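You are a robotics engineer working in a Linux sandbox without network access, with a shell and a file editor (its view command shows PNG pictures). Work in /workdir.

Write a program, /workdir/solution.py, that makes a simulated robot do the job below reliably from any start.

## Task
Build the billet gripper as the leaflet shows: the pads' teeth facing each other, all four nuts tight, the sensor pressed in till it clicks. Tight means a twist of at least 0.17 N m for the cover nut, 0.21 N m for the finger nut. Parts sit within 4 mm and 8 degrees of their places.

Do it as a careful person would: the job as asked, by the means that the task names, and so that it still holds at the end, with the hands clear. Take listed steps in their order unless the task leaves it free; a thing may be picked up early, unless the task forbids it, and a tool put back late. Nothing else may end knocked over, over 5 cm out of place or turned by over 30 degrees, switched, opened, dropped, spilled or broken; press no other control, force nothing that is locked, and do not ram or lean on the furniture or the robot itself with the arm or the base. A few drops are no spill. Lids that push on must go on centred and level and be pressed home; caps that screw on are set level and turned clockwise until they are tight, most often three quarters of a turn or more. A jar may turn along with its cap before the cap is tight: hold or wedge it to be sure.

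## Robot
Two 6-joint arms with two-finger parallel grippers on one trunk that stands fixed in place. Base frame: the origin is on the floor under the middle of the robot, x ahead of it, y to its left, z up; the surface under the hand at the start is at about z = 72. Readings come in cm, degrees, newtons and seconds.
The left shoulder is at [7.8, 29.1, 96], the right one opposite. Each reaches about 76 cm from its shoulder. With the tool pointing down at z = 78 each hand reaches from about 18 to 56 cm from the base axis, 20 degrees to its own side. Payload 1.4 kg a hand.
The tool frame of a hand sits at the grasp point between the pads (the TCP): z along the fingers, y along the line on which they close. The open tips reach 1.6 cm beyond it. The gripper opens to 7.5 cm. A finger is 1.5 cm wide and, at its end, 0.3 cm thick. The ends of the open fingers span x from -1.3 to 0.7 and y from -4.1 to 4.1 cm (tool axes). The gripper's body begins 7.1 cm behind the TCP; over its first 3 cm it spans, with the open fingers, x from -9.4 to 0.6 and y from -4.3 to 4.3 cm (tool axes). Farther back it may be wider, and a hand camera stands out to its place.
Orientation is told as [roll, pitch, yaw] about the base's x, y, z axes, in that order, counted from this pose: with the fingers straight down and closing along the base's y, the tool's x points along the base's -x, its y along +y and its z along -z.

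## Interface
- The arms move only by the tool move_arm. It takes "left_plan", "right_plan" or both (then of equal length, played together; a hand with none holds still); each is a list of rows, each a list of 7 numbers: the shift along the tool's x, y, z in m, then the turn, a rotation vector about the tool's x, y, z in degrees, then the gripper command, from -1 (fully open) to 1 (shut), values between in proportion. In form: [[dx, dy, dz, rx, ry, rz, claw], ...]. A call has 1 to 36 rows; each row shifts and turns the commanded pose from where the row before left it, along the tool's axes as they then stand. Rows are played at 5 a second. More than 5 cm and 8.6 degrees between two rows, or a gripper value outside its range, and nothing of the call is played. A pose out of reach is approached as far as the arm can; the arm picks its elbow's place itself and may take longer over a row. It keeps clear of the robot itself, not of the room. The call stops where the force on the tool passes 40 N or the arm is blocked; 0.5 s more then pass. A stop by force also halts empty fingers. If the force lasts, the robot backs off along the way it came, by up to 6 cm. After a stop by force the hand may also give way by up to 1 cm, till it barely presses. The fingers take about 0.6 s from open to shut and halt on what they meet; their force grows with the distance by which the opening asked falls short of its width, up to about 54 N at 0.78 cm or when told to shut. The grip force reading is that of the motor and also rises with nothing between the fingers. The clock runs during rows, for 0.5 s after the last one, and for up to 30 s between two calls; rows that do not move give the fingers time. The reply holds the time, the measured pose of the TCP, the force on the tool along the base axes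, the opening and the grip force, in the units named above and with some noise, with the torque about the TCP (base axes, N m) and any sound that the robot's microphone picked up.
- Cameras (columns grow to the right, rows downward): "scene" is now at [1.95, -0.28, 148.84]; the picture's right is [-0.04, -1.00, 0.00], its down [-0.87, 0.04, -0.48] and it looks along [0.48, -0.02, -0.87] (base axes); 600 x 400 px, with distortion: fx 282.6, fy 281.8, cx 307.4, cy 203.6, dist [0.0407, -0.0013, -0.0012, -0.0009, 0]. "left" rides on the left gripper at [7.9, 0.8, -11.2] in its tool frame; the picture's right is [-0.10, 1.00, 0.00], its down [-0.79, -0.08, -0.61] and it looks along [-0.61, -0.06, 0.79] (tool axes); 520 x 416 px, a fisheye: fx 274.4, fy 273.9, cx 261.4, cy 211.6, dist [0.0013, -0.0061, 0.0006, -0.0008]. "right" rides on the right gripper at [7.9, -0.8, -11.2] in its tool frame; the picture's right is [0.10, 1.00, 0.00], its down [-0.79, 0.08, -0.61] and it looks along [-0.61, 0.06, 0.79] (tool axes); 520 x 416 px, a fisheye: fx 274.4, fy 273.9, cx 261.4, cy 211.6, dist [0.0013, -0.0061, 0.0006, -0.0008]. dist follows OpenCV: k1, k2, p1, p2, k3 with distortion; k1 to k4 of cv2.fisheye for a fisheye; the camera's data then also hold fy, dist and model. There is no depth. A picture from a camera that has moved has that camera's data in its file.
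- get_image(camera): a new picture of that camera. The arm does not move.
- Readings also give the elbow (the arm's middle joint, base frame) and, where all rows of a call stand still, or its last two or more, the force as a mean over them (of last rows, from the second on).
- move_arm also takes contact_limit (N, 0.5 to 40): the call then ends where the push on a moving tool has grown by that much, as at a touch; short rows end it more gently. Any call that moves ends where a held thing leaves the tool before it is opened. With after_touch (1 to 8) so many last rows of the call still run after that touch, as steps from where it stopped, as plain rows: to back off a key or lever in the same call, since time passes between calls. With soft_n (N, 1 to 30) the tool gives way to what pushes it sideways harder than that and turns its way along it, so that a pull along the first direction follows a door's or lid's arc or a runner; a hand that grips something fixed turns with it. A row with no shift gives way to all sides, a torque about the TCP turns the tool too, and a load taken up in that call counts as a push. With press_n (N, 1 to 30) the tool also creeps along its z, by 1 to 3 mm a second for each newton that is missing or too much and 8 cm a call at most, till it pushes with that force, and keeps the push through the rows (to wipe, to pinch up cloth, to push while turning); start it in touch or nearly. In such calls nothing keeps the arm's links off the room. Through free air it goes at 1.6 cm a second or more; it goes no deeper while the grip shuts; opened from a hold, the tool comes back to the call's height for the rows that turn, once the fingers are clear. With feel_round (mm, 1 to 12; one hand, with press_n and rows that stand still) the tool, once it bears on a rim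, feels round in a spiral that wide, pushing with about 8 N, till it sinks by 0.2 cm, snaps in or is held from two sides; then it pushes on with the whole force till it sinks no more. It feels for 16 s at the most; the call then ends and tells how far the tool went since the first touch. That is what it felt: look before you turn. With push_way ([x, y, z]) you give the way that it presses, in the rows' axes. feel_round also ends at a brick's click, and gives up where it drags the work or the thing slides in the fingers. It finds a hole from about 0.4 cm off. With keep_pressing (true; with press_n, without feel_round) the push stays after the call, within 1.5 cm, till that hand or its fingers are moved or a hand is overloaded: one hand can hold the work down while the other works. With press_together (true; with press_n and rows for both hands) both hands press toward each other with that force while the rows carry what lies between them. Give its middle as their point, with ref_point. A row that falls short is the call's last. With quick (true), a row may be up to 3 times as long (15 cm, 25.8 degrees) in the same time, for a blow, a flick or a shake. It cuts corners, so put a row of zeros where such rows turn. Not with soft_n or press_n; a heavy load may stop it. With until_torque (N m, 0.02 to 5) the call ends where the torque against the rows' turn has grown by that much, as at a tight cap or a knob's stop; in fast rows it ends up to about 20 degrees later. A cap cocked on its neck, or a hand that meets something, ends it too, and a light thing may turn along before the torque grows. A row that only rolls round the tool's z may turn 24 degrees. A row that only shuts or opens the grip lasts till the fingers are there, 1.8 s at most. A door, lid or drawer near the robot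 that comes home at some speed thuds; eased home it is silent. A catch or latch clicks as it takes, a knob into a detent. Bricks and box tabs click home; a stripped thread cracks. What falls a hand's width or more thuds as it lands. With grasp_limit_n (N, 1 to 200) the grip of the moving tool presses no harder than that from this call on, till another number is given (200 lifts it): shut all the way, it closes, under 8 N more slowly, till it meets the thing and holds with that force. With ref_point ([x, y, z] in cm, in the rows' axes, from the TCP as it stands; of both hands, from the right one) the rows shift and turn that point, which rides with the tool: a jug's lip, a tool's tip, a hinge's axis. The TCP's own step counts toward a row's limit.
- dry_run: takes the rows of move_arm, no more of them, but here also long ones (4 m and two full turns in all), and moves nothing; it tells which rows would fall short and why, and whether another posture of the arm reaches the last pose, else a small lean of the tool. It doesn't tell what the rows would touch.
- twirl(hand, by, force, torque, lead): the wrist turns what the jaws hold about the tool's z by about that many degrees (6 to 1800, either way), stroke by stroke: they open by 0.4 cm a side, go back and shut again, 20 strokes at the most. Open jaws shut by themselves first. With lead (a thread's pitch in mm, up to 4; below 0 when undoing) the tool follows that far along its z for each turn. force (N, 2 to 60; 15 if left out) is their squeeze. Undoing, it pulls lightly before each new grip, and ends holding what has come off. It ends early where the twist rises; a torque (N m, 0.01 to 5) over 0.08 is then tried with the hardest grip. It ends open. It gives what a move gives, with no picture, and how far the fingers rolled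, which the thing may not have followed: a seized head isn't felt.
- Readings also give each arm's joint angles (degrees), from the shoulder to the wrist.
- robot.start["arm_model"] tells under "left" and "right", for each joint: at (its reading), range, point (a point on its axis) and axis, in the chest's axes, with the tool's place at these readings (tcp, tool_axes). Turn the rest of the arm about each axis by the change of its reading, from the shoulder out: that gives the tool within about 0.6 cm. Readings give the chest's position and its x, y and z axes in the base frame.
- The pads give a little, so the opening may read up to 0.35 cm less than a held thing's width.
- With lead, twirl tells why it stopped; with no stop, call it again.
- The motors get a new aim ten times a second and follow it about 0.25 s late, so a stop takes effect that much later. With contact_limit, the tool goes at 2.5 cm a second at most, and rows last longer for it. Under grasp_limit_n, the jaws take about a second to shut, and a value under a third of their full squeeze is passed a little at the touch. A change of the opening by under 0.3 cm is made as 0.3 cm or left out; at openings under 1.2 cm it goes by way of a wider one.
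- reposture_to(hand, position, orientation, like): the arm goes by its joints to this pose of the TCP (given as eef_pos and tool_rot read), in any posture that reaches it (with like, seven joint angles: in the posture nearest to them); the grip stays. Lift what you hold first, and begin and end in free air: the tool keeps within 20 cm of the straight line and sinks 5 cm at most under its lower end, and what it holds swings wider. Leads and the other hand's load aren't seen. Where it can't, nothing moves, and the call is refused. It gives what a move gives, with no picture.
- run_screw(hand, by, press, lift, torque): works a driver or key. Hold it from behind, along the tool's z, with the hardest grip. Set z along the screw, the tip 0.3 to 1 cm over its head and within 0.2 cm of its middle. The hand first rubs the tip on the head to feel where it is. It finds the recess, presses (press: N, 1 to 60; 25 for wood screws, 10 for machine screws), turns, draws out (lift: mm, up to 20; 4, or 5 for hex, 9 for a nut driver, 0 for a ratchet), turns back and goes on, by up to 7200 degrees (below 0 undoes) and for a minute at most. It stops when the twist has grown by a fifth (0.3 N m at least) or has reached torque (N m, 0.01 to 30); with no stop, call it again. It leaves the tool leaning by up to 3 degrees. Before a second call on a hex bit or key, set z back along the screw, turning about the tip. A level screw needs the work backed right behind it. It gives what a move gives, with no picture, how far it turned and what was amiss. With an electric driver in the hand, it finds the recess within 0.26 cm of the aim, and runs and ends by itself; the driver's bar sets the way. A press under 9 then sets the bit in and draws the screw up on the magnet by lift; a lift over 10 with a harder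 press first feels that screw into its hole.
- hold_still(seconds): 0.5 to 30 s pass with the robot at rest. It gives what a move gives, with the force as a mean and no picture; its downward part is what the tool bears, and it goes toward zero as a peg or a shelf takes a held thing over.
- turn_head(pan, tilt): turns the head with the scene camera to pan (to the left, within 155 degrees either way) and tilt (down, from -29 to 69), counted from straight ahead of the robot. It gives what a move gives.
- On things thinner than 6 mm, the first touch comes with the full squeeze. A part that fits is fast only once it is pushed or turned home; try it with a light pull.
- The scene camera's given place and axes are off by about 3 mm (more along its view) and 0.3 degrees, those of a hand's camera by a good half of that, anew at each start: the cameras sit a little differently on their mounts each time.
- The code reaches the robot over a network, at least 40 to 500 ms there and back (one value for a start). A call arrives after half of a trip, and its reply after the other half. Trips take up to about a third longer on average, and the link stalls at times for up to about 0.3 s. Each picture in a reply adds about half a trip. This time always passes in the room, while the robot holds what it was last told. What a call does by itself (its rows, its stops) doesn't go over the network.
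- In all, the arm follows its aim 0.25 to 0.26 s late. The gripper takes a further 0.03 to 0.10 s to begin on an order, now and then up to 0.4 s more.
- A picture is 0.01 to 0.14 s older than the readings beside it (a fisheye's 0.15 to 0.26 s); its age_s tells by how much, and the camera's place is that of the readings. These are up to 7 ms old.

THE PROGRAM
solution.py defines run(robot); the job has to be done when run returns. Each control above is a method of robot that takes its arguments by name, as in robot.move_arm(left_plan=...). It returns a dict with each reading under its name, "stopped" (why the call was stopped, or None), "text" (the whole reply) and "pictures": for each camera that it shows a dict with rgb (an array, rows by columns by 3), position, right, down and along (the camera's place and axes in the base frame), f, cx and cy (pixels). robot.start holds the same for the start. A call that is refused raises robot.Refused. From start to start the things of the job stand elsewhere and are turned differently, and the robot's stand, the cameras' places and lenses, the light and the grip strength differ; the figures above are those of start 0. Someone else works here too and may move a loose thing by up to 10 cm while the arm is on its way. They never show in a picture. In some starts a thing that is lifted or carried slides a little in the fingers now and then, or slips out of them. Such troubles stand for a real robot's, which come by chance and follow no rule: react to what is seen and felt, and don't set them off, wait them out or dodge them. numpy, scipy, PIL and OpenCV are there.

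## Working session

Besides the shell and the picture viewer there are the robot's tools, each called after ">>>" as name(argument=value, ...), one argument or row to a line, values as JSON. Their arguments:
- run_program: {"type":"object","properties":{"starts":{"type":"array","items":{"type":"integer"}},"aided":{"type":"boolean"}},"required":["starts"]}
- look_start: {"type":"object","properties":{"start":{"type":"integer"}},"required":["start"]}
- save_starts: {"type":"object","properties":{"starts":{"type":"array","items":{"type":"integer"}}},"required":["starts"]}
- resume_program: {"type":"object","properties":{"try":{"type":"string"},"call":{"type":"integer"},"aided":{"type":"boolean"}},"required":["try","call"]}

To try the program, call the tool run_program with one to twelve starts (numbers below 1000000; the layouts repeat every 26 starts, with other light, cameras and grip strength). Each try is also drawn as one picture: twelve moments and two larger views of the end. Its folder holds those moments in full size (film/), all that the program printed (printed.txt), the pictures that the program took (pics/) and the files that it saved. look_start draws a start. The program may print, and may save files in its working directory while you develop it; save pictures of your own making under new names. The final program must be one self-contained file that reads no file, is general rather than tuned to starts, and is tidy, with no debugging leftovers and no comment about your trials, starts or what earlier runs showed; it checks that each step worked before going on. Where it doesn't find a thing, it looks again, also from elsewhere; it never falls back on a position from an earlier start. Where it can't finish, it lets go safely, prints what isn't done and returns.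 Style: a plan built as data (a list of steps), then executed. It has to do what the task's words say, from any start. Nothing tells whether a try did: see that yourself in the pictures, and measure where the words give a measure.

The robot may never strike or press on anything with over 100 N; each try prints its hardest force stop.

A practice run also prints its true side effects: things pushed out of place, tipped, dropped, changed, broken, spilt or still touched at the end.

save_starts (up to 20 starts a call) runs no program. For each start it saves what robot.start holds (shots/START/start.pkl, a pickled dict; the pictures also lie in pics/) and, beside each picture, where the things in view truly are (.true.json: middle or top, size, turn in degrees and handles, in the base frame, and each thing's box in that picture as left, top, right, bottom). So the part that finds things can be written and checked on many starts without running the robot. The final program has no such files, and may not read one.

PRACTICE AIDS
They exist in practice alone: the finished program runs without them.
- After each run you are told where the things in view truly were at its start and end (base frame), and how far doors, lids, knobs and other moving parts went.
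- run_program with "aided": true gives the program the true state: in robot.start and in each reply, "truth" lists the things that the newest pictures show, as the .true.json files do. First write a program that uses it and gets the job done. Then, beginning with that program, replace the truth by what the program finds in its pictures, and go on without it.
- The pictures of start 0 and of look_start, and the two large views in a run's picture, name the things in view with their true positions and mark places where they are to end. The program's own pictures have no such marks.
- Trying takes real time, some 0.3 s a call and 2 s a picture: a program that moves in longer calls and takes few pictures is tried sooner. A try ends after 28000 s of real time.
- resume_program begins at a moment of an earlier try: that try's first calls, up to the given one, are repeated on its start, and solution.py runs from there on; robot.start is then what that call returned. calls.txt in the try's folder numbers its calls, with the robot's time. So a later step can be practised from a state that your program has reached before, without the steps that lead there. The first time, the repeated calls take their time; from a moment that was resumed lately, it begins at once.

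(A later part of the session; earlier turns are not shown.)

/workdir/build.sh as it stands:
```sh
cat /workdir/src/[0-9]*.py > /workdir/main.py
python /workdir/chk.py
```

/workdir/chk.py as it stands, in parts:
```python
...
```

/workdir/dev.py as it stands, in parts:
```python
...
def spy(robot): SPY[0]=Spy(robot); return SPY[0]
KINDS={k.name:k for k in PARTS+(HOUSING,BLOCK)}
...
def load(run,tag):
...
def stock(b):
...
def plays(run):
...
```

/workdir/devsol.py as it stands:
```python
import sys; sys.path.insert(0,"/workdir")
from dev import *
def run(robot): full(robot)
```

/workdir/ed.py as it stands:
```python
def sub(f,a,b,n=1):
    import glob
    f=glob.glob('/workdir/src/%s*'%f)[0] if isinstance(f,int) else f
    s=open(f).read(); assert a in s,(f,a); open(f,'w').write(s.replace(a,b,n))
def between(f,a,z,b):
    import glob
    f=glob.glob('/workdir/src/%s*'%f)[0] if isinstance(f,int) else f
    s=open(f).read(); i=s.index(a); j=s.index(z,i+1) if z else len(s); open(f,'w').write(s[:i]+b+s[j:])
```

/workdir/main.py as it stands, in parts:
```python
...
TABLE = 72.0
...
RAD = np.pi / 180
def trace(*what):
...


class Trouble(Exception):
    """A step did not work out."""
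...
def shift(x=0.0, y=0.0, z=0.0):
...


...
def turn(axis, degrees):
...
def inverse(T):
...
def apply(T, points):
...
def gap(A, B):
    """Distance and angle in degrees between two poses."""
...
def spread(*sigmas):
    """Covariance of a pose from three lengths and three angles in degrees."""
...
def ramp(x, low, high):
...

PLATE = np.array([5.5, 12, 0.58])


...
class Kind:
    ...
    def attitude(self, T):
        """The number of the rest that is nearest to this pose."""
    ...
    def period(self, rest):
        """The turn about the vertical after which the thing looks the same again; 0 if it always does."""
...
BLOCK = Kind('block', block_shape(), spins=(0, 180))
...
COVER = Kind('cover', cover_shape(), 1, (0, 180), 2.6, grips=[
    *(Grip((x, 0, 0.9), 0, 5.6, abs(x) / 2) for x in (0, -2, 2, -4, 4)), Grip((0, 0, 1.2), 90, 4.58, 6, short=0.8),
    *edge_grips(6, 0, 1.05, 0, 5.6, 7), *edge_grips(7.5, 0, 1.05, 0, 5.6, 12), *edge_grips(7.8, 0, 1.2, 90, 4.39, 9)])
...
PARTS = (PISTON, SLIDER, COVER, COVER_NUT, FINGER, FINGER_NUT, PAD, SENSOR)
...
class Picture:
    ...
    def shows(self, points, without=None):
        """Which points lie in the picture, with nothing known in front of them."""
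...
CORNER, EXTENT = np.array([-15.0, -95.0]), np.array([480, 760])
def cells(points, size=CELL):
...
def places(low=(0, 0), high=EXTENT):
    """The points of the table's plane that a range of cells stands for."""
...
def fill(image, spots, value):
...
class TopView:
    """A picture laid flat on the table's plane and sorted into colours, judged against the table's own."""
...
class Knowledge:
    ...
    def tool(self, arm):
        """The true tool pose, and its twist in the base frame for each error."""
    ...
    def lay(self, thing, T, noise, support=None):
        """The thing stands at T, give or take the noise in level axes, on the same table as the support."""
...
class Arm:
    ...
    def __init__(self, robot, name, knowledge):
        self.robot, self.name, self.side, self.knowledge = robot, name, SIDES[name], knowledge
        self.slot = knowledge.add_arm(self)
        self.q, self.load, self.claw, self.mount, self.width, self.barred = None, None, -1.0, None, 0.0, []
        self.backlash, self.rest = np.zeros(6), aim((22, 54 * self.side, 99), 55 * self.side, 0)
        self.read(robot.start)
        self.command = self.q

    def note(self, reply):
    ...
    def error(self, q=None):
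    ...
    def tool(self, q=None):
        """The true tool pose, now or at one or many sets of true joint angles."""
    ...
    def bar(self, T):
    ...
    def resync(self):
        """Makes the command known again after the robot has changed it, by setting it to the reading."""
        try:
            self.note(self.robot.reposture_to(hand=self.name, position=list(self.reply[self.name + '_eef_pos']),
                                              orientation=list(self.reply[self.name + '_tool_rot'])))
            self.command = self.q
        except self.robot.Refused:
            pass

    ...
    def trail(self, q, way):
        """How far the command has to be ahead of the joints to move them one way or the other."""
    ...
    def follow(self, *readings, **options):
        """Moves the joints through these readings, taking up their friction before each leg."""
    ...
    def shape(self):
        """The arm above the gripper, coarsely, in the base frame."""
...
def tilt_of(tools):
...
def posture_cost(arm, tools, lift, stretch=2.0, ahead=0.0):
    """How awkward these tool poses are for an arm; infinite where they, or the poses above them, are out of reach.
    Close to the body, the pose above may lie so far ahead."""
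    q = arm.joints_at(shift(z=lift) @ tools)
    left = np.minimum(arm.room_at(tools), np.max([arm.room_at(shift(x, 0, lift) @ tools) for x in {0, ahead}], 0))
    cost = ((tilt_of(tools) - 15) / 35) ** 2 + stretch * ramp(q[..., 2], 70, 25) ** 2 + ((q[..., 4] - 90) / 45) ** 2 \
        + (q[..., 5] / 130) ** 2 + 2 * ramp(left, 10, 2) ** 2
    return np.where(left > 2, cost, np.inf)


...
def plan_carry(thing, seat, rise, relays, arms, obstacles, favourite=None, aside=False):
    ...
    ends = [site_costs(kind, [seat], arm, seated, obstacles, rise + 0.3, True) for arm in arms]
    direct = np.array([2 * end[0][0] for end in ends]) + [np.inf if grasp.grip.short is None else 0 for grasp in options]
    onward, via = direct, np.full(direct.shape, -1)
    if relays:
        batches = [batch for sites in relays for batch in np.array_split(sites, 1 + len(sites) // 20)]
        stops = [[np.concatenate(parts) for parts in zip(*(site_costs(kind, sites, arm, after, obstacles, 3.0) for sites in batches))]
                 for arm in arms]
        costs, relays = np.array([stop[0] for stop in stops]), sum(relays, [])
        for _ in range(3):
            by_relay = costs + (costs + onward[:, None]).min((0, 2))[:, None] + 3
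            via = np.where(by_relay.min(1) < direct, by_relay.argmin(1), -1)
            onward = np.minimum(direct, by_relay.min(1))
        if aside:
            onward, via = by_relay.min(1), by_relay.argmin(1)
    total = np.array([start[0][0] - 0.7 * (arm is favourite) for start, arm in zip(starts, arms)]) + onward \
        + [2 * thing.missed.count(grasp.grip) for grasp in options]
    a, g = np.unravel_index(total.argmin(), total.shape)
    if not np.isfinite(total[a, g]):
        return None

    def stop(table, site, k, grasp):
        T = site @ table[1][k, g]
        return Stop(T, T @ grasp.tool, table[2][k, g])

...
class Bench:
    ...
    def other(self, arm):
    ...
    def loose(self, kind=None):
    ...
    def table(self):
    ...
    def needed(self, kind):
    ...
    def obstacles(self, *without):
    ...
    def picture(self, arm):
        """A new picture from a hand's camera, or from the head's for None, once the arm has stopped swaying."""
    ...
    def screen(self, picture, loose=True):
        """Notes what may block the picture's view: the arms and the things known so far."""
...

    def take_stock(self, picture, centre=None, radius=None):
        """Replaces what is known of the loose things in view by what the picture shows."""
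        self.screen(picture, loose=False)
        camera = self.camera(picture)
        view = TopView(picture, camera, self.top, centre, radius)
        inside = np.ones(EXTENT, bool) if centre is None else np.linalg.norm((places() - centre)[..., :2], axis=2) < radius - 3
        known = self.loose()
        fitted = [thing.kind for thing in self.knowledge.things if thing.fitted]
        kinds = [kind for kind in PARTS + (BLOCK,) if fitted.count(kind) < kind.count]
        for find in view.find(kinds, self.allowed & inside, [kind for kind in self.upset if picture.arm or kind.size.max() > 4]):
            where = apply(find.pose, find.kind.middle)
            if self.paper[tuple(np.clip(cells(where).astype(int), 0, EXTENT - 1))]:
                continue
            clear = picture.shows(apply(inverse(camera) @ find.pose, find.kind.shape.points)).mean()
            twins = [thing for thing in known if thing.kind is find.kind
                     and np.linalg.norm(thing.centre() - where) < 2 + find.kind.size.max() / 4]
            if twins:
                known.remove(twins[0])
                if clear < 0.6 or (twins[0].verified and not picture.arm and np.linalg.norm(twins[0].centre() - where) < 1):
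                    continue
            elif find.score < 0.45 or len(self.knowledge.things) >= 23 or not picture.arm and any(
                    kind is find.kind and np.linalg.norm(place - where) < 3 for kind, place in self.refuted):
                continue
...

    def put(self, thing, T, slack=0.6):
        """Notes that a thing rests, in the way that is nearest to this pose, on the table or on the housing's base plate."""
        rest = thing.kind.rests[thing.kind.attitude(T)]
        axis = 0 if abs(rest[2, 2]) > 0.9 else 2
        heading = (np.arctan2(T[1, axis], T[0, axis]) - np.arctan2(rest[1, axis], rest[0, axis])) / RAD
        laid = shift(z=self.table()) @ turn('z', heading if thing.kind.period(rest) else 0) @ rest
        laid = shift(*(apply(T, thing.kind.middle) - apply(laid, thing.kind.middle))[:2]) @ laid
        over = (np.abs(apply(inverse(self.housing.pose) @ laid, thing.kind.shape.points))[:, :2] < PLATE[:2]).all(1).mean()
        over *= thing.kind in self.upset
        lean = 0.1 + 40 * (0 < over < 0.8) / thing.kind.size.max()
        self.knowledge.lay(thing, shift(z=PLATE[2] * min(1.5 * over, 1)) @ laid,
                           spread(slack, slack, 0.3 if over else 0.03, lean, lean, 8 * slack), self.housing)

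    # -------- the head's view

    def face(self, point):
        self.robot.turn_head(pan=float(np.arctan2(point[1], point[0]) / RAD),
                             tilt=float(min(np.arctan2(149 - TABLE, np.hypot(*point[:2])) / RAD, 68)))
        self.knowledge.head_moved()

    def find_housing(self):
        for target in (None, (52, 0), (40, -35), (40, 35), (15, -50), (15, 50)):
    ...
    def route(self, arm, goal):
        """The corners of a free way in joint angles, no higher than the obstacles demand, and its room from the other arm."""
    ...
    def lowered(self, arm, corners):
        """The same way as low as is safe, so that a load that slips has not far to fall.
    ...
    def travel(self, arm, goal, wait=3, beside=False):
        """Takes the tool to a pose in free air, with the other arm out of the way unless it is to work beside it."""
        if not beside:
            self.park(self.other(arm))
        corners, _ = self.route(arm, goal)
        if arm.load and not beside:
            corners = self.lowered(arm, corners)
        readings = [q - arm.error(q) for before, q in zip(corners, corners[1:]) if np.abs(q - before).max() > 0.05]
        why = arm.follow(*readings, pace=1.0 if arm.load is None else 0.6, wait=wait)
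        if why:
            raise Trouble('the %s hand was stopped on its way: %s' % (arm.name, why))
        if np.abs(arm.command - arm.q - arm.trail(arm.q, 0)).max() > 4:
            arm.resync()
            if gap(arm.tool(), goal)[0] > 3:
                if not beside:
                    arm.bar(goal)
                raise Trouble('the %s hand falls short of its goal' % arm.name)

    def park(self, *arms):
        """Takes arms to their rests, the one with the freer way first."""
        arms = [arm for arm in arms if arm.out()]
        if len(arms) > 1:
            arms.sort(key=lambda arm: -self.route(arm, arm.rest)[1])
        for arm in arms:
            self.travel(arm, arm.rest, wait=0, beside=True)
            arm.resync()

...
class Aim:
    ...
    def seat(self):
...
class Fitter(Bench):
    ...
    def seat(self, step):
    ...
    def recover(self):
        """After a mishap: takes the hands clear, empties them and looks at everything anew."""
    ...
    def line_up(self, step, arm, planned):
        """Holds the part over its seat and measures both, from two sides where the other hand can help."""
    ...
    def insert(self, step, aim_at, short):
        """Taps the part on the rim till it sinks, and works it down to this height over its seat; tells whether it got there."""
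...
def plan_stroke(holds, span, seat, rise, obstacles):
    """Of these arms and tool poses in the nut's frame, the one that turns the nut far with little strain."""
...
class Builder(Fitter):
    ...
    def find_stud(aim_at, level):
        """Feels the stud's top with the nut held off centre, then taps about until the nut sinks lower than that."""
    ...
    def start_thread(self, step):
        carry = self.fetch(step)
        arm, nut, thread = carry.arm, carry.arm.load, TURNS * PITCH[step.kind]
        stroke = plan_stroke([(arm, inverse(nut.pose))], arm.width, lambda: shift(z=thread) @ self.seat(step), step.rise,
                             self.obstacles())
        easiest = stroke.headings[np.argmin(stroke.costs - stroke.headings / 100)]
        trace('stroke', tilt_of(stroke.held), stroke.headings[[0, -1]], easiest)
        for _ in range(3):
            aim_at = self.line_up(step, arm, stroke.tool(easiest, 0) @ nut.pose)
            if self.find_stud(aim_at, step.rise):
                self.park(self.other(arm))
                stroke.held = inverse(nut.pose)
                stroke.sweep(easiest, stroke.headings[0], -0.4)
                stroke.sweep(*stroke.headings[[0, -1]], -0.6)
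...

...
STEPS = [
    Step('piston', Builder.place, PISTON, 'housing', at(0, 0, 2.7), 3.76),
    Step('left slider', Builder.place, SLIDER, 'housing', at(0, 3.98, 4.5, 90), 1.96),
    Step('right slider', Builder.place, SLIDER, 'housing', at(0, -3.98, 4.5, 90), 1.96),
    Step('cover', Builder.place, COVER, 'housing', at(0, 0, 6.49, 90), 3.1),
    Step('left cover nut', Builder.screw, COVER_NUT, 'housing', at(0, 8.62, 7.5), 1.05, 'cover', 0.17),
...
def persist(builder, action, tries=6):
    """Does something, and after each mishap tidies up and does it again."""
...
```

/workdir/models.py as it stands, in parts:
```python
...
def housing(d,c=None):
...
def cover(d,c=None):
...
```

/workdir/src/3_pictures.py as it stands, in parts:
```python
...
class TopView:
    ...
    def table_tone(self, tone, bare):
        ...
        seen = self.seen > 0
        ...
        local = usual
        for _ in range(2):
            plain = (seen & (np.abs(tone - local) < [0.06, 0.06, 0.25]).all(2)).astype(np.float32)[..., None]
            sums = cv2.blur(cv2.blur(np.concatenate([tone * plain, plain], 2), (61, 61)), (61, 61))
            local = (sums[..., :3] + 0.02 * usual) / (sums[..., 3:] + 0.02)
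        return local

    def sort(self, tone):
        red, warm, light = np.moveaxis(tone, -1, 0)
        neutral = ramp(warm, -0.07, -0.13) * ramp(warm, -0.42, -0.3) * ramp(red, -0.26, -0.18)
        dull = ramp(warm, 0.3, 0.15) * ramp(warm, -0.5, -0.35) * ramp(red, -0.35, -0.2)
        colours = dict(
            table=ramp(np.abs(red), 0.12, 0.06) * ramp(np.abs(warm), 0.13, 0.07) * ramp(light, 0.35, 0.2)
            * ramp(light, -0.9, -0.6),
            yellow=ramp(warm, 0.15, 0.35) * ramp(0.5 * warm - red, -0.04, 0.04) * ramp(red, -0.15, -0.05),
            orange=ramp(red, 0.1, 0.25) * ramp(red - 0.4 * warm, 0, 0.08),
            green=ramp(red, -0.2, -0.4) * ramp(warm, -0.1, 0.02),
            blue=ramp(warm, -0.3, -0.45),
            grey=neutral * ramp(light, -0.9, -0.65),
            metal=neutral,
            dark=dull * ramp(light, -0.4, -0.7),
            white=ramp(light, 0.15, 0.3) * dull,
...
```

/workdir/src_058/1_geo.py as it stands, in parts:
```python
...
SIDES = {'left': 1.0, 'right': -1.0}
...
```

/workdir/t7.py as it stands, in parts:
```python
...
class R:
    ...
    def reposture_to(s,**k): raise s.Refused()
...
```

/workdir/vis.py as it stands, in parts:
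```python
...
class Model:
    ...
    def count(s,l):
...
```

>>> run_program(
  starts=[3],
  aided=true,
)

```text
start 3: the program ran to its end; ended at 154 s after 70 calls; force stops 0; side effects: none; picture: runs/065_start3/film.png
truly, at the start (base frame, cm): wedge piston middle [45.3, 18.2, 75.4], turned 107.0 degrees; cover plate middle [57.9, 32.5, 72.5], turned -64.0 degrees; jaw slider middle [71.9, -1.2, 74.8], turned 99.0 degrees; gripper finger middle [37.8, 22.4, 72.8], turned -34.0 degrees; toothed pad middle [64.5, -33.0, 72.8], turned -13.0 degrees; jaw slider middle [70.6, -16.5, 74.8], turned 92.0 degrees; gripper finger middle [67.5, 13.3, 72.8], turned 31.0 degrees; toothed pad middle [55.2, -13.2, 72.8], turned 101.0 degrees; cover nut middle [38.1, 2.1, 72.7], turned 152.0 degrees; finger nut middle [34.1, -21.4, 72.7], turned -177.0 degrees; cover nut middle [47.7, -17.5, 72.7], turned -34.0 degrees; finger nut middle [44.6, -26.3, 72.7], turned 42.0 degrees; jaw sensor middle [44.6, -2.0, 72.8], turned -144.0 degrees; short billet middle [44.8, -52.5, 73.6], turned -87.0 degrees; short billet middle [44.8, -61.0, 73.6], turned -94.0 degrees; short billet middle [57.8, -52.5, 73.6], turned 88.0 degrees
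truly, at the end (base frame, cm): wedge piston middle [45.3, 18.2, 75.4], turned 107.0 degrees; cover plate middle [57.9, 32.5, 72.5], turned -64.0 degrees; jaw slider middle [71.9, -1.2, 74.8], turned 99.0 degrees; gripper finger middle [37.8, 22.4, 72.8], turned -34.0 degrees; toothed pad middle [64.5, -33.0, 72.8], turned -13.0 degrees; jaw slider middle [70.6, -16.5, 74.8], turned 92.0 degrees; gripper finger middle [67.5, 13.3, 72.8], turned 31.0 degrees; toothed pad middle [55.2, -13.2, 72.8], turned 101.0 degrees; cover nut middle [38.1, 2.1, 72.7], turned 152.0 degrees; finger nut middle [34.1, -21.4, 72.7], turned -177.0 degrees; cover nut middle [47.7, -17.5, 72.7], turned -34.0 degrees; finger nut middle [44.6, -26.3, 72.7], turned 42.0 degrees; jaw sensor middle [44.6, -2.0, 72.8], turned -144.0 degrees; short billet middle [44.8, -52.5, 73.6], turned -87.0 degrees; short billet middle [44.8, -61.0, 73.6], turned -94.0 degrees; short billet middle [57.8, -52.5, 73.6], turned 88.0 degrees
99 94 ['-0.2 (0.08)', '-0.0 (0.06)', '0.8 (0.06)', '3.7 (0.20)']
90 94 ['0.0 (0.04)', '0.4 (0.07)', '0.3 (0.03)', '3.6 (0.28)']
80 94 ['-0.2 (0.06)', '-0.1 (0.07)', '0.1 (0.03)', '3.4 (0.23)']
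110 94 ['0.3 (0.04)', '0.3 (0.08)', '0.2 (0.06)', '4.2 (0.39)']
99 60 ['0.3 (0.06)', '0.4 (0.03)', '0.4 (0.04)', '3.9 (0.34)']
110 60 ['0.2 (0.06)', '-0.0 (0.07)', '0.4 (0.04)', '4.2 (0.35)']
110 0 ['-0.2 (0.00)', '0.8 (0.02)', '-0.2 (0.05)', '4.2 (0.40)']
99 -94 ['0.1 (0.10)', '0.4 (0.07)', '0.3 (0.04)', '3.9 (0.36)']
80 -94 ['0.2 (0.09)', '0.7 (0.04)', '0.5 (0.06)', '3.7 (0.28)']
70 -60 ['-0.2 (0.05)', '0.6 (0.08)', '0.6 (0.06)', '3.2 (0.24)']
70 0 ['0.3 (0.05)', '0.3 (0.02)', '0.5 (0.04)', '3.3 (0.24)']
70 94 ['0.1 (0.05)', '0.4 (0.07)', '0.8 (0.06)', '3.4 (0.20)']
125 0 ['0.2 (0.04)', '0.3 (0.09)', '0.5 (0.06)', '4.4 (0.35)']
```

```bash
cd /workdir; python - <<'E'
from dev import *
import glob
for r in ('061_start3','061_start29','056_start29','063_start15','063_start6','063_start20','061_start2','061_start8','061_start13','061_start33','063_start17'):
    b=load(r,'4')
    mx={n:max([p['q1'][3] for p in plays(r) if p['arm']==n]) for n in SIDES}
    print(r,[b.knowledge.errors[a.slot][:6].round(1) for a in b.arms],{k:round(v,1) for k,v in mx.items()})
E
sed -n 84,140p src/1_geo.py; python - <<'E'
import pickle
s=pickle.load(open('/workdir/shots/3/start.pkl','rb'))
for j in s['arm_model']['left']['joints'] if 'joints' in s['arm_model']['left'] else s['arm_model']['left']: print(j)
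E
```

```text
061_start3 [array([ 0.2,  0.6, -0.1,  3.9,  0.3, -0.6]), array([-0.2, -0.1, -0.2,  1.2, -0.9,  1.1])] {'left': np.float64(79.9), 'right': np.float64(79.7)}
061_start29 [array([ 0.3,  0.6, -0.3,  4.1,  0.2, -0.5]), array([-0.1, -0.1, -0.2,  1.2, -0.9,  0.9])] {'left': np.float64(79.9), 'right': np.float64(79.3)}
056_start29 [array([ 0.3,  0.4, -0.1,  4.1,  0.2, -0.5]), array([-0.2, -0. , -0.3,  1.2, -1. ,  0.8])] {'left': np.float64(79.9), 'right': np.float64(79.6)}
063_start15 [array([ 0.5,  0.7, -0.6, -4. ,  0.7,  3.8]), array([-0.2, -0.1,  0.2, -0.6, -1.2, -0.3])] {'left': np.float64(84.3), 'right': np.float64(80.9)}
063_start6 [array([-0.3,  0.2,  0.3,  2.7, -1.2, -1.2]), array([ 0.1,  0.3, -0.4, -1. , -0.3, -1.5])] {'left': np.float64(79.8), 'right': np.float64(86.0)}
063_start20 [array([-0.7,  0.2,  0. ,  0.4, -2.2, -0.7]), array([-0. ,  0.2, -0.6, -2.8, -0.1,  3. ])] {'left': np.float64(81.1), 'right': np.float64(83.0)}
061_start2 [array([ 0.2,  0.2, -0.1,  2.7,  0.4,  1.9]), array([ 0.2, -0.2, -0.2, -1.7,  0.7, -0.4])] {'left': np.float64(79.8), 'right': np.float64(82.1)}
061_start8 [array([ 1. ,  0.4,  0.6, -1. ,  2.8, -0.3]), array([-0.6, -0.2,  0.3, -1.6, -2.1, -0.6])] {'left': np.float64(84.1), 'right': np.float64(81.5)}
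061_start13 [array([ 0. , -0.2,  0.3, -0.5, -0.2, -2.8]), array([ 0.6,  0.2, -0.6,  2.2,  1.5, -0.6])] {'left': np.float64(81.6), 'right': np.float64(79.4)}
061_start33 [array([-0. ,  0.2, -0. ,  0.6, -0.4,  0.7]), array([ 0.1, -0.1, -0. , -2.5, -0.3, -1.5])] {'left': np.float64(80.9), 'right': np.float64(82.7)}
063_start17 [array([-0.8,  0.2, -0.5,  2.9, -2.1,  2.8]), array([-0.3, -0.1, -0.1,  3.2, -0.7, -0.7])] {'left': np.float64(81.2), 'right': np.float64(79.7)}
def ramp(x, low, high):
    return np.clip((x - low) / (high - low), 0, 1)


# ---------------------------------------------------------------- kinematics

SIDES = {'left': 1.0, 'right': -1.0}
DOWN = turn('y', 180)
LOWEST = np.array([-148.0, -88, 17, -88, 2, -118])
HIGHEST = np.array([173.0, 118, 175, 88, 178, 118])
UPPER, FORE, CROOK, WRIST = 26.4, np.hypot(24.5, 6.0), np.arctan2(6.0, 24.5), 7.404
TOOL = np.array([4.4, 0.0, 16.635])
STIFFNESS = np.array([80.0, 80, 80, 10, 10, 10]) * RAD
FRICTION = np.array([0.26, 0.11, 0.46, 0.4, 0.38, 0.38])
GEAR_LOSS = np.array([0, 0.1, 0, 0, 0, 0])


def shoulder(side):
    return np.array([6.01, 30 * side, 96.01])


def frames(side, q):
    """The frame after each joint, for one or many sets of joint angles."""
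    q = np.moveaxis(q, -1, 0)
    base = pose(shoulder(side)) @ turn('z', -side * q[0])
    upper = base @ shift(2) @ turn('y', q[1])
    fore = upper @ shift(z=UPPER) @ turn('y', q[2])
    link = fore @ shift(-6, 0, 24.5) @ turn('y', q[3] - 180)
    wrist = link @ shift(z=-WRIST) @ turn('x', side * (q[4] - 90))
    return base, upper, fore, link, wrist, wrist @ turn('z', side * q[5])


def forward(side, q):
    return frames(side, q)[-1] @ DOWN @ pose(TOOL)


def chain(side, q):
    """The tool's pose, and a point on and the direction of each joint's axis."""
    all_frames = np.array(frames(side, q))
    signs = np.array([-side, 1, 1, 1, side, side])[:, None]
    return all_frames[-1] @ DOWN @ pose(TOOL), all_frames[:, :3, 3], signs * all_frames[range(6), :3, [2, 1, 1, 1, 0, 2]]


def jacobian(side, q, point):
    """Shift of a point of the tool, and the tool's turn, for one degree of each joint."""
    tool, points, axes = chain(side, q)
    return np.vstack([np.cross(axes, apply(tool, point) - points).T, axes.T]) * RAD


def joints(side, T):
    """Joint angles for one or many tool poses; NaN where the arm is too short."""
    R = T[..., :3, :3]
    x, y, z = np.moveaxis(T[..., :3, 3] - R @ TOOL - shoulder(side), -1, 0)
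    pan = np.arctan2(y, x)
    c, s = np.cos(pan)[..., None], np.sin(pan)[..., None]
    out, across = c * R[..., 0, :] + s * R[..., 1, :], c * R[..., 1, :] - s * R[..., 0, :]
    pitch = np.arctan2(-out[..., 2], -R[..., 2, 2])
at
range
point
axis
slides
tcp
tool_axes
```

```bash
cd /workdir; cat > e1.py <<'E'
from ed import *
sub(4,"""        try:
            self.note(self.robot.reposture_to(""","""        asked = self.q
        try:
            self.note(self.robot.reposture_to(""")
sub(4,"""            self.command = self.q
        except self.robot.Refused:""","""            self.command = asked
        except self.robot.Refused:""")
sub(5,"+ (q[..., 5] / 130) ** 2 + 2 * ramp(left, 10, 2) ** 2","+ (q[..., 5] / 130) ** 2 + 2 * ramp(q[..., 3], 74, 86) ** 2 + 2 * ramp(left, 10, 2) ** 2")
between(6,"        corners, _ = self.route(arm, goal)\n        if arm.load and not beside:","    def park(","""        for _ in range(2):
            corners, _ = self.route(arm, goal)
            if arm.load and not beside:
                corners = self.lowered(arm, corners)
            readings = [q - arm.error(q) for before, q in zip(corners, corners[1:]) if np.abs(q - before).max() > 0.05]
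            why = arm.follow(*readings, pace=1.0 if arm.load is None else 0.6, wait=wait)
            if why:
                raise Trouble('the %s hand was stopped on its way: %s' % (arm.name, why))
            if np.abs(arm.command - arm.q - arm.trail(arm.q, 0)).max() < 4:
                return
            arm.resync()
            trace('lagged', gap(arm.tool(), goal))
            if gap(arm.tool(), goal)[0] < 1.5 or not wait:
                break
        if gap(arm.tool(), goal)[0] > 3:
            if not beside:
                arm.bar(goal)
            raise Trouble('the %s hand falls short of its goal' % arm.name)

""")
between(8,"        stroke = plan_stroke([(arm, inverse(nut.pose))]","                self.park(self.other(arm))\n                stroke.held","""        for _ in range(3):
            stroke = plan_stroke([(arm, inverse(nut.pose))], arm.width, lambda: shift(z=thread) @ self.seat(step), step.rise,
                                 self.obstacles())
            easiest = stroke.headings[np.argmin(stroke.costs - stroke.headings / 100)]
            trace('stroke', tilt_of(stroke.held), stroke.headings[[0, -1]], easiest)
            aim_at = self.line_up(step, arm, stroke.tool(easiest, 0) @ nut.pose)
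            if gap(stroke.held, inverse(nut.pose))[1] < 10 and self.find_stud(aim_at, step.rise):
""")
E
python e1.py; sh build.sh; sed -n 20,134p src/3_pictures.py
```

```text
            r = np.hypot(points[..., 0], points[..., 1])
            t = np.arctan2(r, points[..., 2])
            bent = t * np.polyval([*k[3::-1], 1], t * t)
            return self.centre + self.focal * points[..., :2] * (bent / np.maximum(r, 1e-9))[..., None]
        x, y = np.moveaxis(points[..., :2] / np.maximum(points[..., 2:], 1e-3), -1, 0)
        r = np.minimum(x * x + y * y, 9)
        radial = np.polyval([k[4], k[1], k[0], 1], r)
        return self.centre + self.focal * np.stack([x * radial + 2 * k[2] * x * y + k[3] * (r + 2 * x * x),
                                                    y * radial + 2 * k[3] * x * y + k[2] * (r + 2 * y * y)], -1)

    def shows(self, points, without=None):
        """Which points lie in the picture, with nothing known in front of them."""
        pixels = self.project(points)
        seen = ((pixels > 3) & (pixels < np.array(self.rgb.shape[1::-1]) - 4)).all(1) & (points[:, 2] > 1)
        if self.fisheye:
            seen &= np.linalg.norm(pixels - self.centre, axis=1) < 272
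        for owner, shape, T, grow in self.screens:
            if owner is None or owner is not without:
                back = inverse(T)
                seen[seen] = ~shape.hides(apply(back, points[seen]), back[:3, 3], grow)
        return seen

    @staticmethod
    def read(image, pixels):
        pixels = pixels.astype(np.float32)
        return cv2.remap(image, pixels[..., 0], pixels[..., 1], cv2.INTER_LINEAR, borderMode=cv2.BORDER_REPLICATE)

    def outline(self, shape, T, owner=None):
        """The visible edge points of a shape, their pixels, their normals and their weights."""
        eye = inverse(T)[:3, 3]
        points, tangents = shape.edges(eye)
        seen = ~shape.hides(points, eye)
        view = eye - shape.points
        seen[:len(view)] &= (view * shape.faces[:, :3]).sum(1) * (view * shape.faces[:, 3:]).sum(1) <= 0
        seen[seen] = self.shows(apply(T, points[seen]), owner)
        points, tangents = points[seen], tangents[seen]
        pixels = self.project(apply(T, points))
        along = (self.project(apply(T, points + 0.01 * tangents)) - pixels) * 100
        length = np.maximum(np.linalg.norm(along, axis=1), 1e-9)
        return points, pixels, np.c_[-along[:, 1], along[:, 0]] / length[:, None], np.minimum(length * shape.step / 3, 1)

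    def crossings(self, pixels, normals, reach):
        """Offsets and strengths of the picture's edges along each normal."""
        steps = np.arange(-reach - 0.5, reach + 0.75, 0.5)
        spots = pixels[:, None] + steps[None, :, None] * normals[:, None]
        side = np.c_[normals[:, 1], -normals[:, 0]][:, None]
        left, middle, right = (self.read(self.light, spots + k * side) for k in (-1, 0, 1))
        profile = (left + middle + right) / 3
        level = cv2.blur(profile.mean(2), (13, 1))[:, 1:-1] + 30

        def contrast(change):
            grey = change.mean(2, keepdims=True)
            return np.sqrt(grey[..., 0] ** 2 + 2 * ((change - grey) ** 2).sum(2)) / level

        g = np.maximum(contrast(profile[:, 2:] - profile[:, :-2]) - 0.35 * contrast((right - left)[:, 1:-1]), 0)
        a, b, c = g[:, :-2], g[:, 1:-1], g[:, 2:]
        offsets = steps[2:-2] + 0.25 * np.clip((a - c) / np.minimum(a - 2 * b + c, -1e-9), -1, 1)
        return offsets, np.where((b >= a) & (b > c) & (b > 0.012), b * b / (b * b + 0.04 ** 2), 0)

    def motion(self, T, points, pixels):
        """How the pixels move for each small twist of the shape."""
        return np.stack([self.project(apply(T @ twist(e * 1e-4), points)) - pixels for e in np.eye(6)], -1) * 1e4

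    def fit(self, shape, expected, doubt, start=None, owner=None, widths=(2.5, 1.5, 1, 0.7, 0.7)):
        """Draws the shape's edges onto the picture's; gives the pose, what the picture tells and how well it fits."""
        T, prior = expected if start is None else start, np.linalg.inv(doubt)
        for width in widths:
            points, pixels, normals, weights = self.outline(shape, T, owner)
            if weights.sum() < 3:
                return Fit(T, np.zeros((6, 6)), 0.0, 0.0)
            offsets, strengths = self.crossings(pixels, normals, np.ceil(2.5 * width + 1))
            J = np.einsum('nij,ni->nj', self.motion(T, points, pixels), normals)
            away, step = untwist(inverse(expected) @ T), np.zeros(6)
            for _ in range(4):
                pull = strengths * np.exp(-0.5 * ((offsets - (J @ step)[:, None]) / width) ** 2)
                total = pull.sum(1)
                target = (pull * offsets).sum(1) / np.maximum(total, 1e-9)
                support = weights * total / (total + 0.25)
                told = J.T @ (J * support[:, None]) / width ** 2
                step = np.linalg.solve(told + prior, J.T @ (support * target) / width ** 2 - prior @ away)
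            T = T @ twist(step)
        return Fit(T, told, support.sum() / weights.sum(), weights.sum())

    def slide(self, shape, T, reach, owner=None):
        """Swings the shape about the camera to where its edges match best, within so many pixels."""
        points, pixels, normals, weights = self.outline(shape, T, owner)
        if weights.sum() < 3:
            return T
        grey = self.light.mean(2, keepdims=True)
        layers = np.concatenate([grey, 1.41 * (self.light - grey)], 2)
        gx, gy = (cv2.Sobel(layers, cv2.CV_32F, *order) / (8 * (grey + 30)) for order in ((1, 0), (0, 1)))
        xx, xy, yy = (gx * gx).sum(2), (gx * gy).sum(2), (gy * gy).sum(2)
        grain = cv2.GaussianBlur(np.stack([xx - yy, 2 * xy], -1) / (xx + yy + 0.035 ** 2)[..., None], (0, 0), 1.5)
        grain = np.pad(grain, ((reach, reach), (reach, reach), (0, 0)))
        cells = np.round(pixels[:, ::-1]).astype(int)
        low, high = cells.min(0), cells.max(0) + 1
        stencil = np.zeros((*(high - low), 2), np.float32)
        nx, ny = normals.T
        np.add.at(stencil, tuple((cells - low).T), np.c_[nx * nx - ny * ny, 2 * nx * ny] * weights[:, None])
        match = cv2.matchTemplate(grain[low[0]:high[0] + 2 * reach, low[1]:high[1] + 2 * reach], stencil, cv2.TM_CCORR)
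        centre = apply(T, points.mean(0))[None]
        swing = np.linalg.pinv(self.motion(np.eye(4), centre, self.project(centre))[0, :, 3:])
        return twist(np.r_[0, 0, 0, swing @ (np.array(cv2.minMaxLoc(match)[3]) - reach)]) @ T


Fit = namedtuple('Fit', 'pose told quality amount')
Find = namedtuple('Find', 'score kind pose')

CELL = 0.25
CORNER, EXTENT = np.array([-15.0, -95.0]), np.array([480, 760])


def cells(points, size=CELL):
    return (np.asarray(points)[..., :2] - CORNER) / size
```

```bash
cd /workdir; cat > e1.py <<'E'
from ed import *
between(6,"    def take_stock(","            where = apply(find.pose, find.kind.middle)\n            if self.paper","""    def perched(self, picture, centre, radius, inside):
        \"\"\"The small parts that the picture shows lying on the fitted cover. From then on they count as blocking its view.\"\"\"
        covers = [thing for thing in self.knowledge.things if thing.fitted and thing.kind is COVER]
        kinds = [kind for kind in PARTS if kind in self.upset and kind.size.max() < 6 and self.needed(kind)]
        if not (covers and kinds):
            return []
        corners, deck = apply(covers[0].pose, COVER.shape.corners()), np.zeros(EXTENT, np.uint8)
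        fill(deck, cells(corners), 1)
        camera, height = self.camera(picture), corners[:, 2].max() + 0.1 - TABLE
        view = TopView(picture, shift(z=-height) @ camera, self.top, centre, radius)
        view.colours['table'] = view.seen
        finds = [find._replace(pose=shift(z=height) @ find.pose)
                 for find in view.find(kinds, inside & (deck > 0), kinds if picture.arm else ()) if find.score > 0.55]
        picture.screens += [(find, find.kind.shape, inverse(camera) @ find.pose, 0.2) for find in finds]
        return finds

    def take_stock(self, picture, centre=None, radius=None):
        \"\"\"Replaces what is known of the loose things in view by what the picture shows.\"\"\"
        self.screen(picture, loose=False)
        camera, known = self.camera(picture), self.loose()
        inside = np.ones(EXTENT, bool) if centre is None else np.linalg.norm((places() - centre)[..., :2], axis=2) < radius - 3
        fitted = [thing.kind for thing in self.knowledge.things if thing.fitted]
        kinds = [kind for kind in PARTS + (BLOCK,) if fitted.count(kind) < kind.count]
        finds, view = self.perched(picture, centre, radius, inside), TopView(picture, camera, self.top, centre, radius)
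        for find in finds + view.find(kinds, self.allowed & inside, [kind for kind in self.upset if picture.arm or kind.size.max() > 4]):
""")
sub(6,"find.kind.shape.points)).mean()\n            twins","find.kind.shape.points), find).mean()\n            twins")
between(6,"    def put(","    # -------- the head","""    def put(self, thing, T, slack=0.6):
        \"\"\"Notes that a thing lies, in the rest that is nearest to this pose, on the table, the base plate or the cover.\"\"\"
        rest = thing.kind.rests[thing.kind.attitude(T)]
        axis = 0 if abs(rest[2, 2]) > 0.9 else 2
        heading = (np.arctan2(T[1, axis], T[0, axis]) - np.arctan2(rest[1, axis], rest[0, axis])) / RAD
        laid = shift(z=self.table()) @ turn('z', heading if thing.kind.period(rest) else 0) @ rest
        away = apply(T, thing.kind.middle) - apply(laid, thing.kind.middle)
        laid = shift(*away[:2]) @ laid
        over = (np.abs(apply(inverse(self.housing.pose) @ laid, thing.kind.shape.points))[:, :2] < PLATE[:2]).all(1).mean()
        over *= thing.kind in self.upset
        lean = 0.1 + 40 * (0 < over < 0.8) / thing.kind.size.max()
        height = DECK if away[2] > DECK - 2 else PLATE[2] * min(1.5 * over, 1)
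        self.knowledge.lay(thing, shift(z=height) @ laid, spread(slack, slack, 0.3 if over else 0.03, lean, lean, 8 * slack), self.housing)

""")
sub(2,"PLATE = np.array([5.5, 12, 0.58])","PLATE = np.array([5.5, 12, 0.58])\nDECK = 7.6")
E
python e1.py; sh build.sh; cat > solution.py <<'E'
import sys; sys.path.insert(0,"/workdir")
from dev import *
def run(robot):
    robot=spy(robot); QUIET.update(KINDS)
    b=load('063_start15','t506'); b.recover(); stock(b)
    persist(b,lambda:STEPS[5].action(b,STEPS[5]),2); trace('done',b,6)
E
```

```text
(no output)
```

>>> resume_program(
  try="063_start15",
  call=506,
  aided=true,
)

```text
start 15: the program ran to its end; ended at 1249 s after 176 calls; force stops 0; side effects: none; picture: runs/066_start15/film.png
truly, at the start (base frame, cm): wedge piston middle [31.2, 31.7, 75.4], turned -16.0 degrees; cover plate middle [35.9, 50.2, 72.5], turned 168.0 degrees; jaw slider middle [74.9, -5.6, 74.8], turned -64.0 degrees; gripper finger middle [33.2, 12.2, 72.8], turned -52.0 degrees; toothed pad middle [54.1, 31.7, 72.8], turned 121.0 degrees; jaw slider middle [56.6, -4.8, 74.8], turned 82.0 degrees; gripper finger middle [52.7, 45.3, 72.8], turned -179.0 degrees; toothed pad middle [33.6, -7.7, 72.8], turned 27.0 degrees; cover nut middle [47.0, -13.7, 72.7], turned -18.0 degrees; finger nut middle [58.4, 8.2, 72.7], turned 38.0 degrees; cover nut middle [63.1, 14.0, 72.7], turned 20.0 degrees; finger nut middle [30.1, -24.1, 72.7], turned 115.0 degrees; jaw sensor middle [48.9, -4.4, 72.8], turned -100.0 degrees; short billet middle [39.8, -42.5, 73.6], turned -87.0 degrees; short billet middle [39.8, -51.0, 73.6], turned -94.0 degrees; short billet middle [52.8, -42.5, 73.6], turned 88.0 degrees
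truly, at the end (base frame, cm): wedge piston middle [50.8, 14.0, 78.2], turned -11.0 degrees; cover plate middle [50.7, 14.1, 79.1], turned 90.0 degrees; jaw slider middle [50.8, 10.0, 79.4], turned 90.0 degrees; gripper finger middle [33.2, 12.2, 72.8], turned -52.0 degrees; toothed pad middle [54.2, 31.7, 72.8], turned 120.0 degrees; jaw slider middle [50.8, 18.0, 79.4], turned 90.0 degrees; toothed pad middle [33.6, -7.7, 72.8], turned 27.0 degrees; cover nut middle [50.8, 22.6, 80.3], turned 20.0 degrees; cover nut middle [50.8, 5.4, 80.3], turned -23.0 degrees; finger nut middle [30.1, -24.1, 72.7], turned 115.0 degrees; jaw sensor middle [48.9, -4.4, 72.8], turned -100.0 degrees; short billet middle [39.8, -51.0, 73.6], turned -94.0 degrees; short billet middle [39.8, -42.5, 73.6], turned -87.0 degrees; leaflet middle [78.8, 23.6, 85.3], turned -93.0 degrees; short billet middle [52.8, -51.0, 73.6], turned -92.0 degrees; short billet middle [52.8, -42.5, 73.6], turned 88.0 degrees
  ]
#624 start [-0.04 -0.03  0.09]
#626 stroke -90 1.27 2.27 0.09 [0.0, -0.14, 0.08] [-0.06  0.19  0.09]
#629 start [-0.09  0.   -0.04]
#631 stroke -90 0.92 2.27 0.13 [-0.03, 0.19, 0.03] [-0.03  0.18  0.02]
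#634 start [ 0.1  -0.    0.04]
#636 stroke -45.83 0.7 2.29 0.05 [-0.07, -0.06, 0.08] [0.04 0.   0.06]
#637 stroke -60.83 0.66 2.29 0.12 [0.12, 0.17, 0.13] [0.07 0.05 0.02]
#638 stroke -75.83 0.62 2.29 0.1 [-0.07, 0.06, 0.08] [0.04 0.06 0.04]
#639 stroke -90.0 0.58 2.29 0.12 [0.06, 0.19, 0.07] [0.01 0.08 0.02]
#642 start [ 0.06 -0.05  0.04]
#644 stroke 20 0.54 2.27 0.09 [0.08, 0.1, 0.1] [-0.01  0.03 -0.04]
#645 stroke 5 0.49 2.27 0.12 [-0.07, 0.02, 0.06] [0.01 0.04 0.  ]
#646 stroke -10 0.45 2.27 0.1 [0.19, 0.07, 0.11] [-0.02  0.05 -0.02]
#647 stroke -25 0.41 2.27 0.09 [0.03, 0.16, 0.07] [ 0.01  0.12 -0.02]
#648 stroke -40 0.37 2.27 0.1 [0.1, -0.07, 0.08] [0.   0.1  0.05]
#649 stroke -55 0.33 2.27 0.09 [-0.03, 0.11, 0.08] [ 0.04  0.11 -0.01]
#650 stroke -70 0.29 2.27 0.09 [-0.06, -0.02, 0.12] [0.03 0.12 0.06]
#651 stroke -85 0.24 2.27 0.09 [0.03, 0.11, 0.07] [0.01 0.13 0.01]
#652 stroke -90 0.23 2.27 0.16 [0.07, 0.09, 0.12] [0.   0.14 0.01]
#655 start [-0.04  0.03 -0.23]
#657 stroke 20 0.19 2.26 0.12 [-0.05, 0.02, 0.07] [-0.04 -0.01 -0.25]
#658 stroke 5 0.15 2.26 0.09 [0.06, 0.08, 0.06] [-0.03  0.09 -0.27]
#659 stroke -10 0.11 2.26 0.13 [-0.07, 0.1, 0.09] [-0.04  0.11 -0.24]
#660 stroke -25 0.06 2.26 0.1 [-0.08, 0.01, 0.14] [-0.07  0.15 -0.22]
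#661 stroke -40 0.02 2.26 0.12 [-0.11, -0.03, 0.14] [-0.03  0.14 -0.19]
#662 stroke -55 0 2.26 0.07 [-0.02, 0.05, 0.08] [-0.04  0.16 -0.23]
#663 stroke -70 0 2.24 0.14 [-0.02, -0.03, 0.09] [ 0.01  0.24 -0.21]
#664 stroke -85 0 2.24 0.07 [0.14, -0.04, 0.05] [ 0.    0.19 -0.26]
#665 stroke -90 0 2.24 0.13 [0.05, 0.09, 0.11] [ 0.01  0.21 -0.23]
#668 start [-0.06  0.    0.04]
#670 stroke 20 0 2.24 0.08 [0.05, 0.11, 0.11] [-0.01  0.04  0.02]
#671 stroke 5 0 2.24 0.12 [-0.06, 0.06, 0.09] [-0.01  0.06  0.03]
#672 stroke -10 0 2.22 0.13 [-0.09, 0.02, 0.11] [0.03 0.05 0.1 ]
#673 stroke -25 0 2.22 0.23 [-0.06, 0.12, 0.21] [0.01 0.09 0.06]
#675 stroke -29 0 2.22 0.28 [-0.01, -0.02, 0.27] [0.   0.1  0.07]
#676 stroke -33 0 2.21 0.21 [0.04, -0.04, 0.15] [0.02 0.11 0.08]
#677 stroke -37 0 2.21 0.31 [-0.03, 0.01, 0.28] [0.01 0.08 0.09]
#678 stroke -41 0 2.21 0.43 [0.02, -0.08, 0.42] [0.02 0.07 0.11]
== saved 6 at call 682 time 1248.1 real 203
   TRUE cover nut [50.8, 22.6, 80.3] 20.0 0
   TRUE cover nut [50.8, 5.4, 80.3] -23.0 0
```

```bash
cd /workdir; head -24 runs/066_start15/printed.txt | cut -c1-420
```

```text
stock: housing 1.00 [50.9 13.9 76.2] 0; finger nut 0.86 [ 30.1 -24.3  72.6] 0; pad 0.86 [33.7 -7.8 72.6] 27; cover nut 0.86 [50.8 22.5 80.1] 0; finger 0.74 [33.2 12.1 72.7] -52; finger 0.85 [52.7 45.3 72.7] -179; sensor 0.72 [48.8 -4.6 72.6] 170; slider 0.65 [50.8 18.  79.2] 90; slider 0.76 [50.8  9.8 79.1] 90; piston 0.84 [50.8 13.9 78. ] 0; cover 0.82 [50.9 13.9 78.9] 90; cover nut 0.75 [49.8  6.8 80.1] 0; finger n
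  #514 l sees cover nut q0.21 n31 blur 1.6 surprise 2.4
  #516 l sees cover nut q0.25 n75 blur 1.8 surprise 4.4
  #518 l sees cover nut q0.29 n55 blur 1.9 surprise 0.9
#520 carry cover nut left -0.17 final Grip(point=(0, 0, 1.05), across=0, width=2.4, cost=0, skew=0, short=0, endwise=False) 25.0 25.0
#530 pick miss [-0.03  0.    0.26 -0.69  0.15  0.  ]
#531 closed 2.27 2.4
#533 stroke 24.1 [ 35 -90] -5
#534 hover [-0.08  0.21  2.21  0.33  0.47  0.13]
#535 watch [True] [-0.03  0.22  2.23  0.2   0.67  0.15]
   #536 dry_run: ['every row is in reach']
   #537 dry_run: ['every row is in reach']
#540 watch [True, True] [-0.02  0.21  2.11  0.13  0.85  0.09]
   #541 dry_run: ['every row is in reach']
  #544 r sees cover nut(held) q0.53 n10 blur 1.0 surprise 0.2
#544 watch [True, True] [ 0.01  0.14  1.78 -0.16  0.46  0.02]
#545 poise [0.11 0.09]
#551 tap (0, 0.4) [0.1  0.32 0.27] [0.06 0.37 0.31] [0.08 0.36 1.13 0.93 0.82 0.31]
#556 tap [0. 0.] [ 0.01 -0.04 -0.06] [ 0.05 -0.02 -0.11] [-0.08  0.06  0.67 -0.03  1.4  -0.11]
   #557 dry_run: ['every row is in reach']
#561 turned [  0.03  -0.28   0.7   -0.52  -0.64 -89.62]
#562 pulled [  0.07  -0.31   0.67  -0.5   -0.92 -89.53]
#566 stroke left 30.0 35 -90 0.54
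#571 stroke -90 5.09 2.29 0.07 [0.05, -0.05, 0.07] [-0.03  0.15  0.02]
```

```bash
cd /workdir; cp devsol.py solution.py; rm -rf src_066; cp -r src src_066; du -sh runs; df -h . | tail -1
```

```text
5.8G	runs
/dev/vda        252G  7.3G   74G   9% /
```

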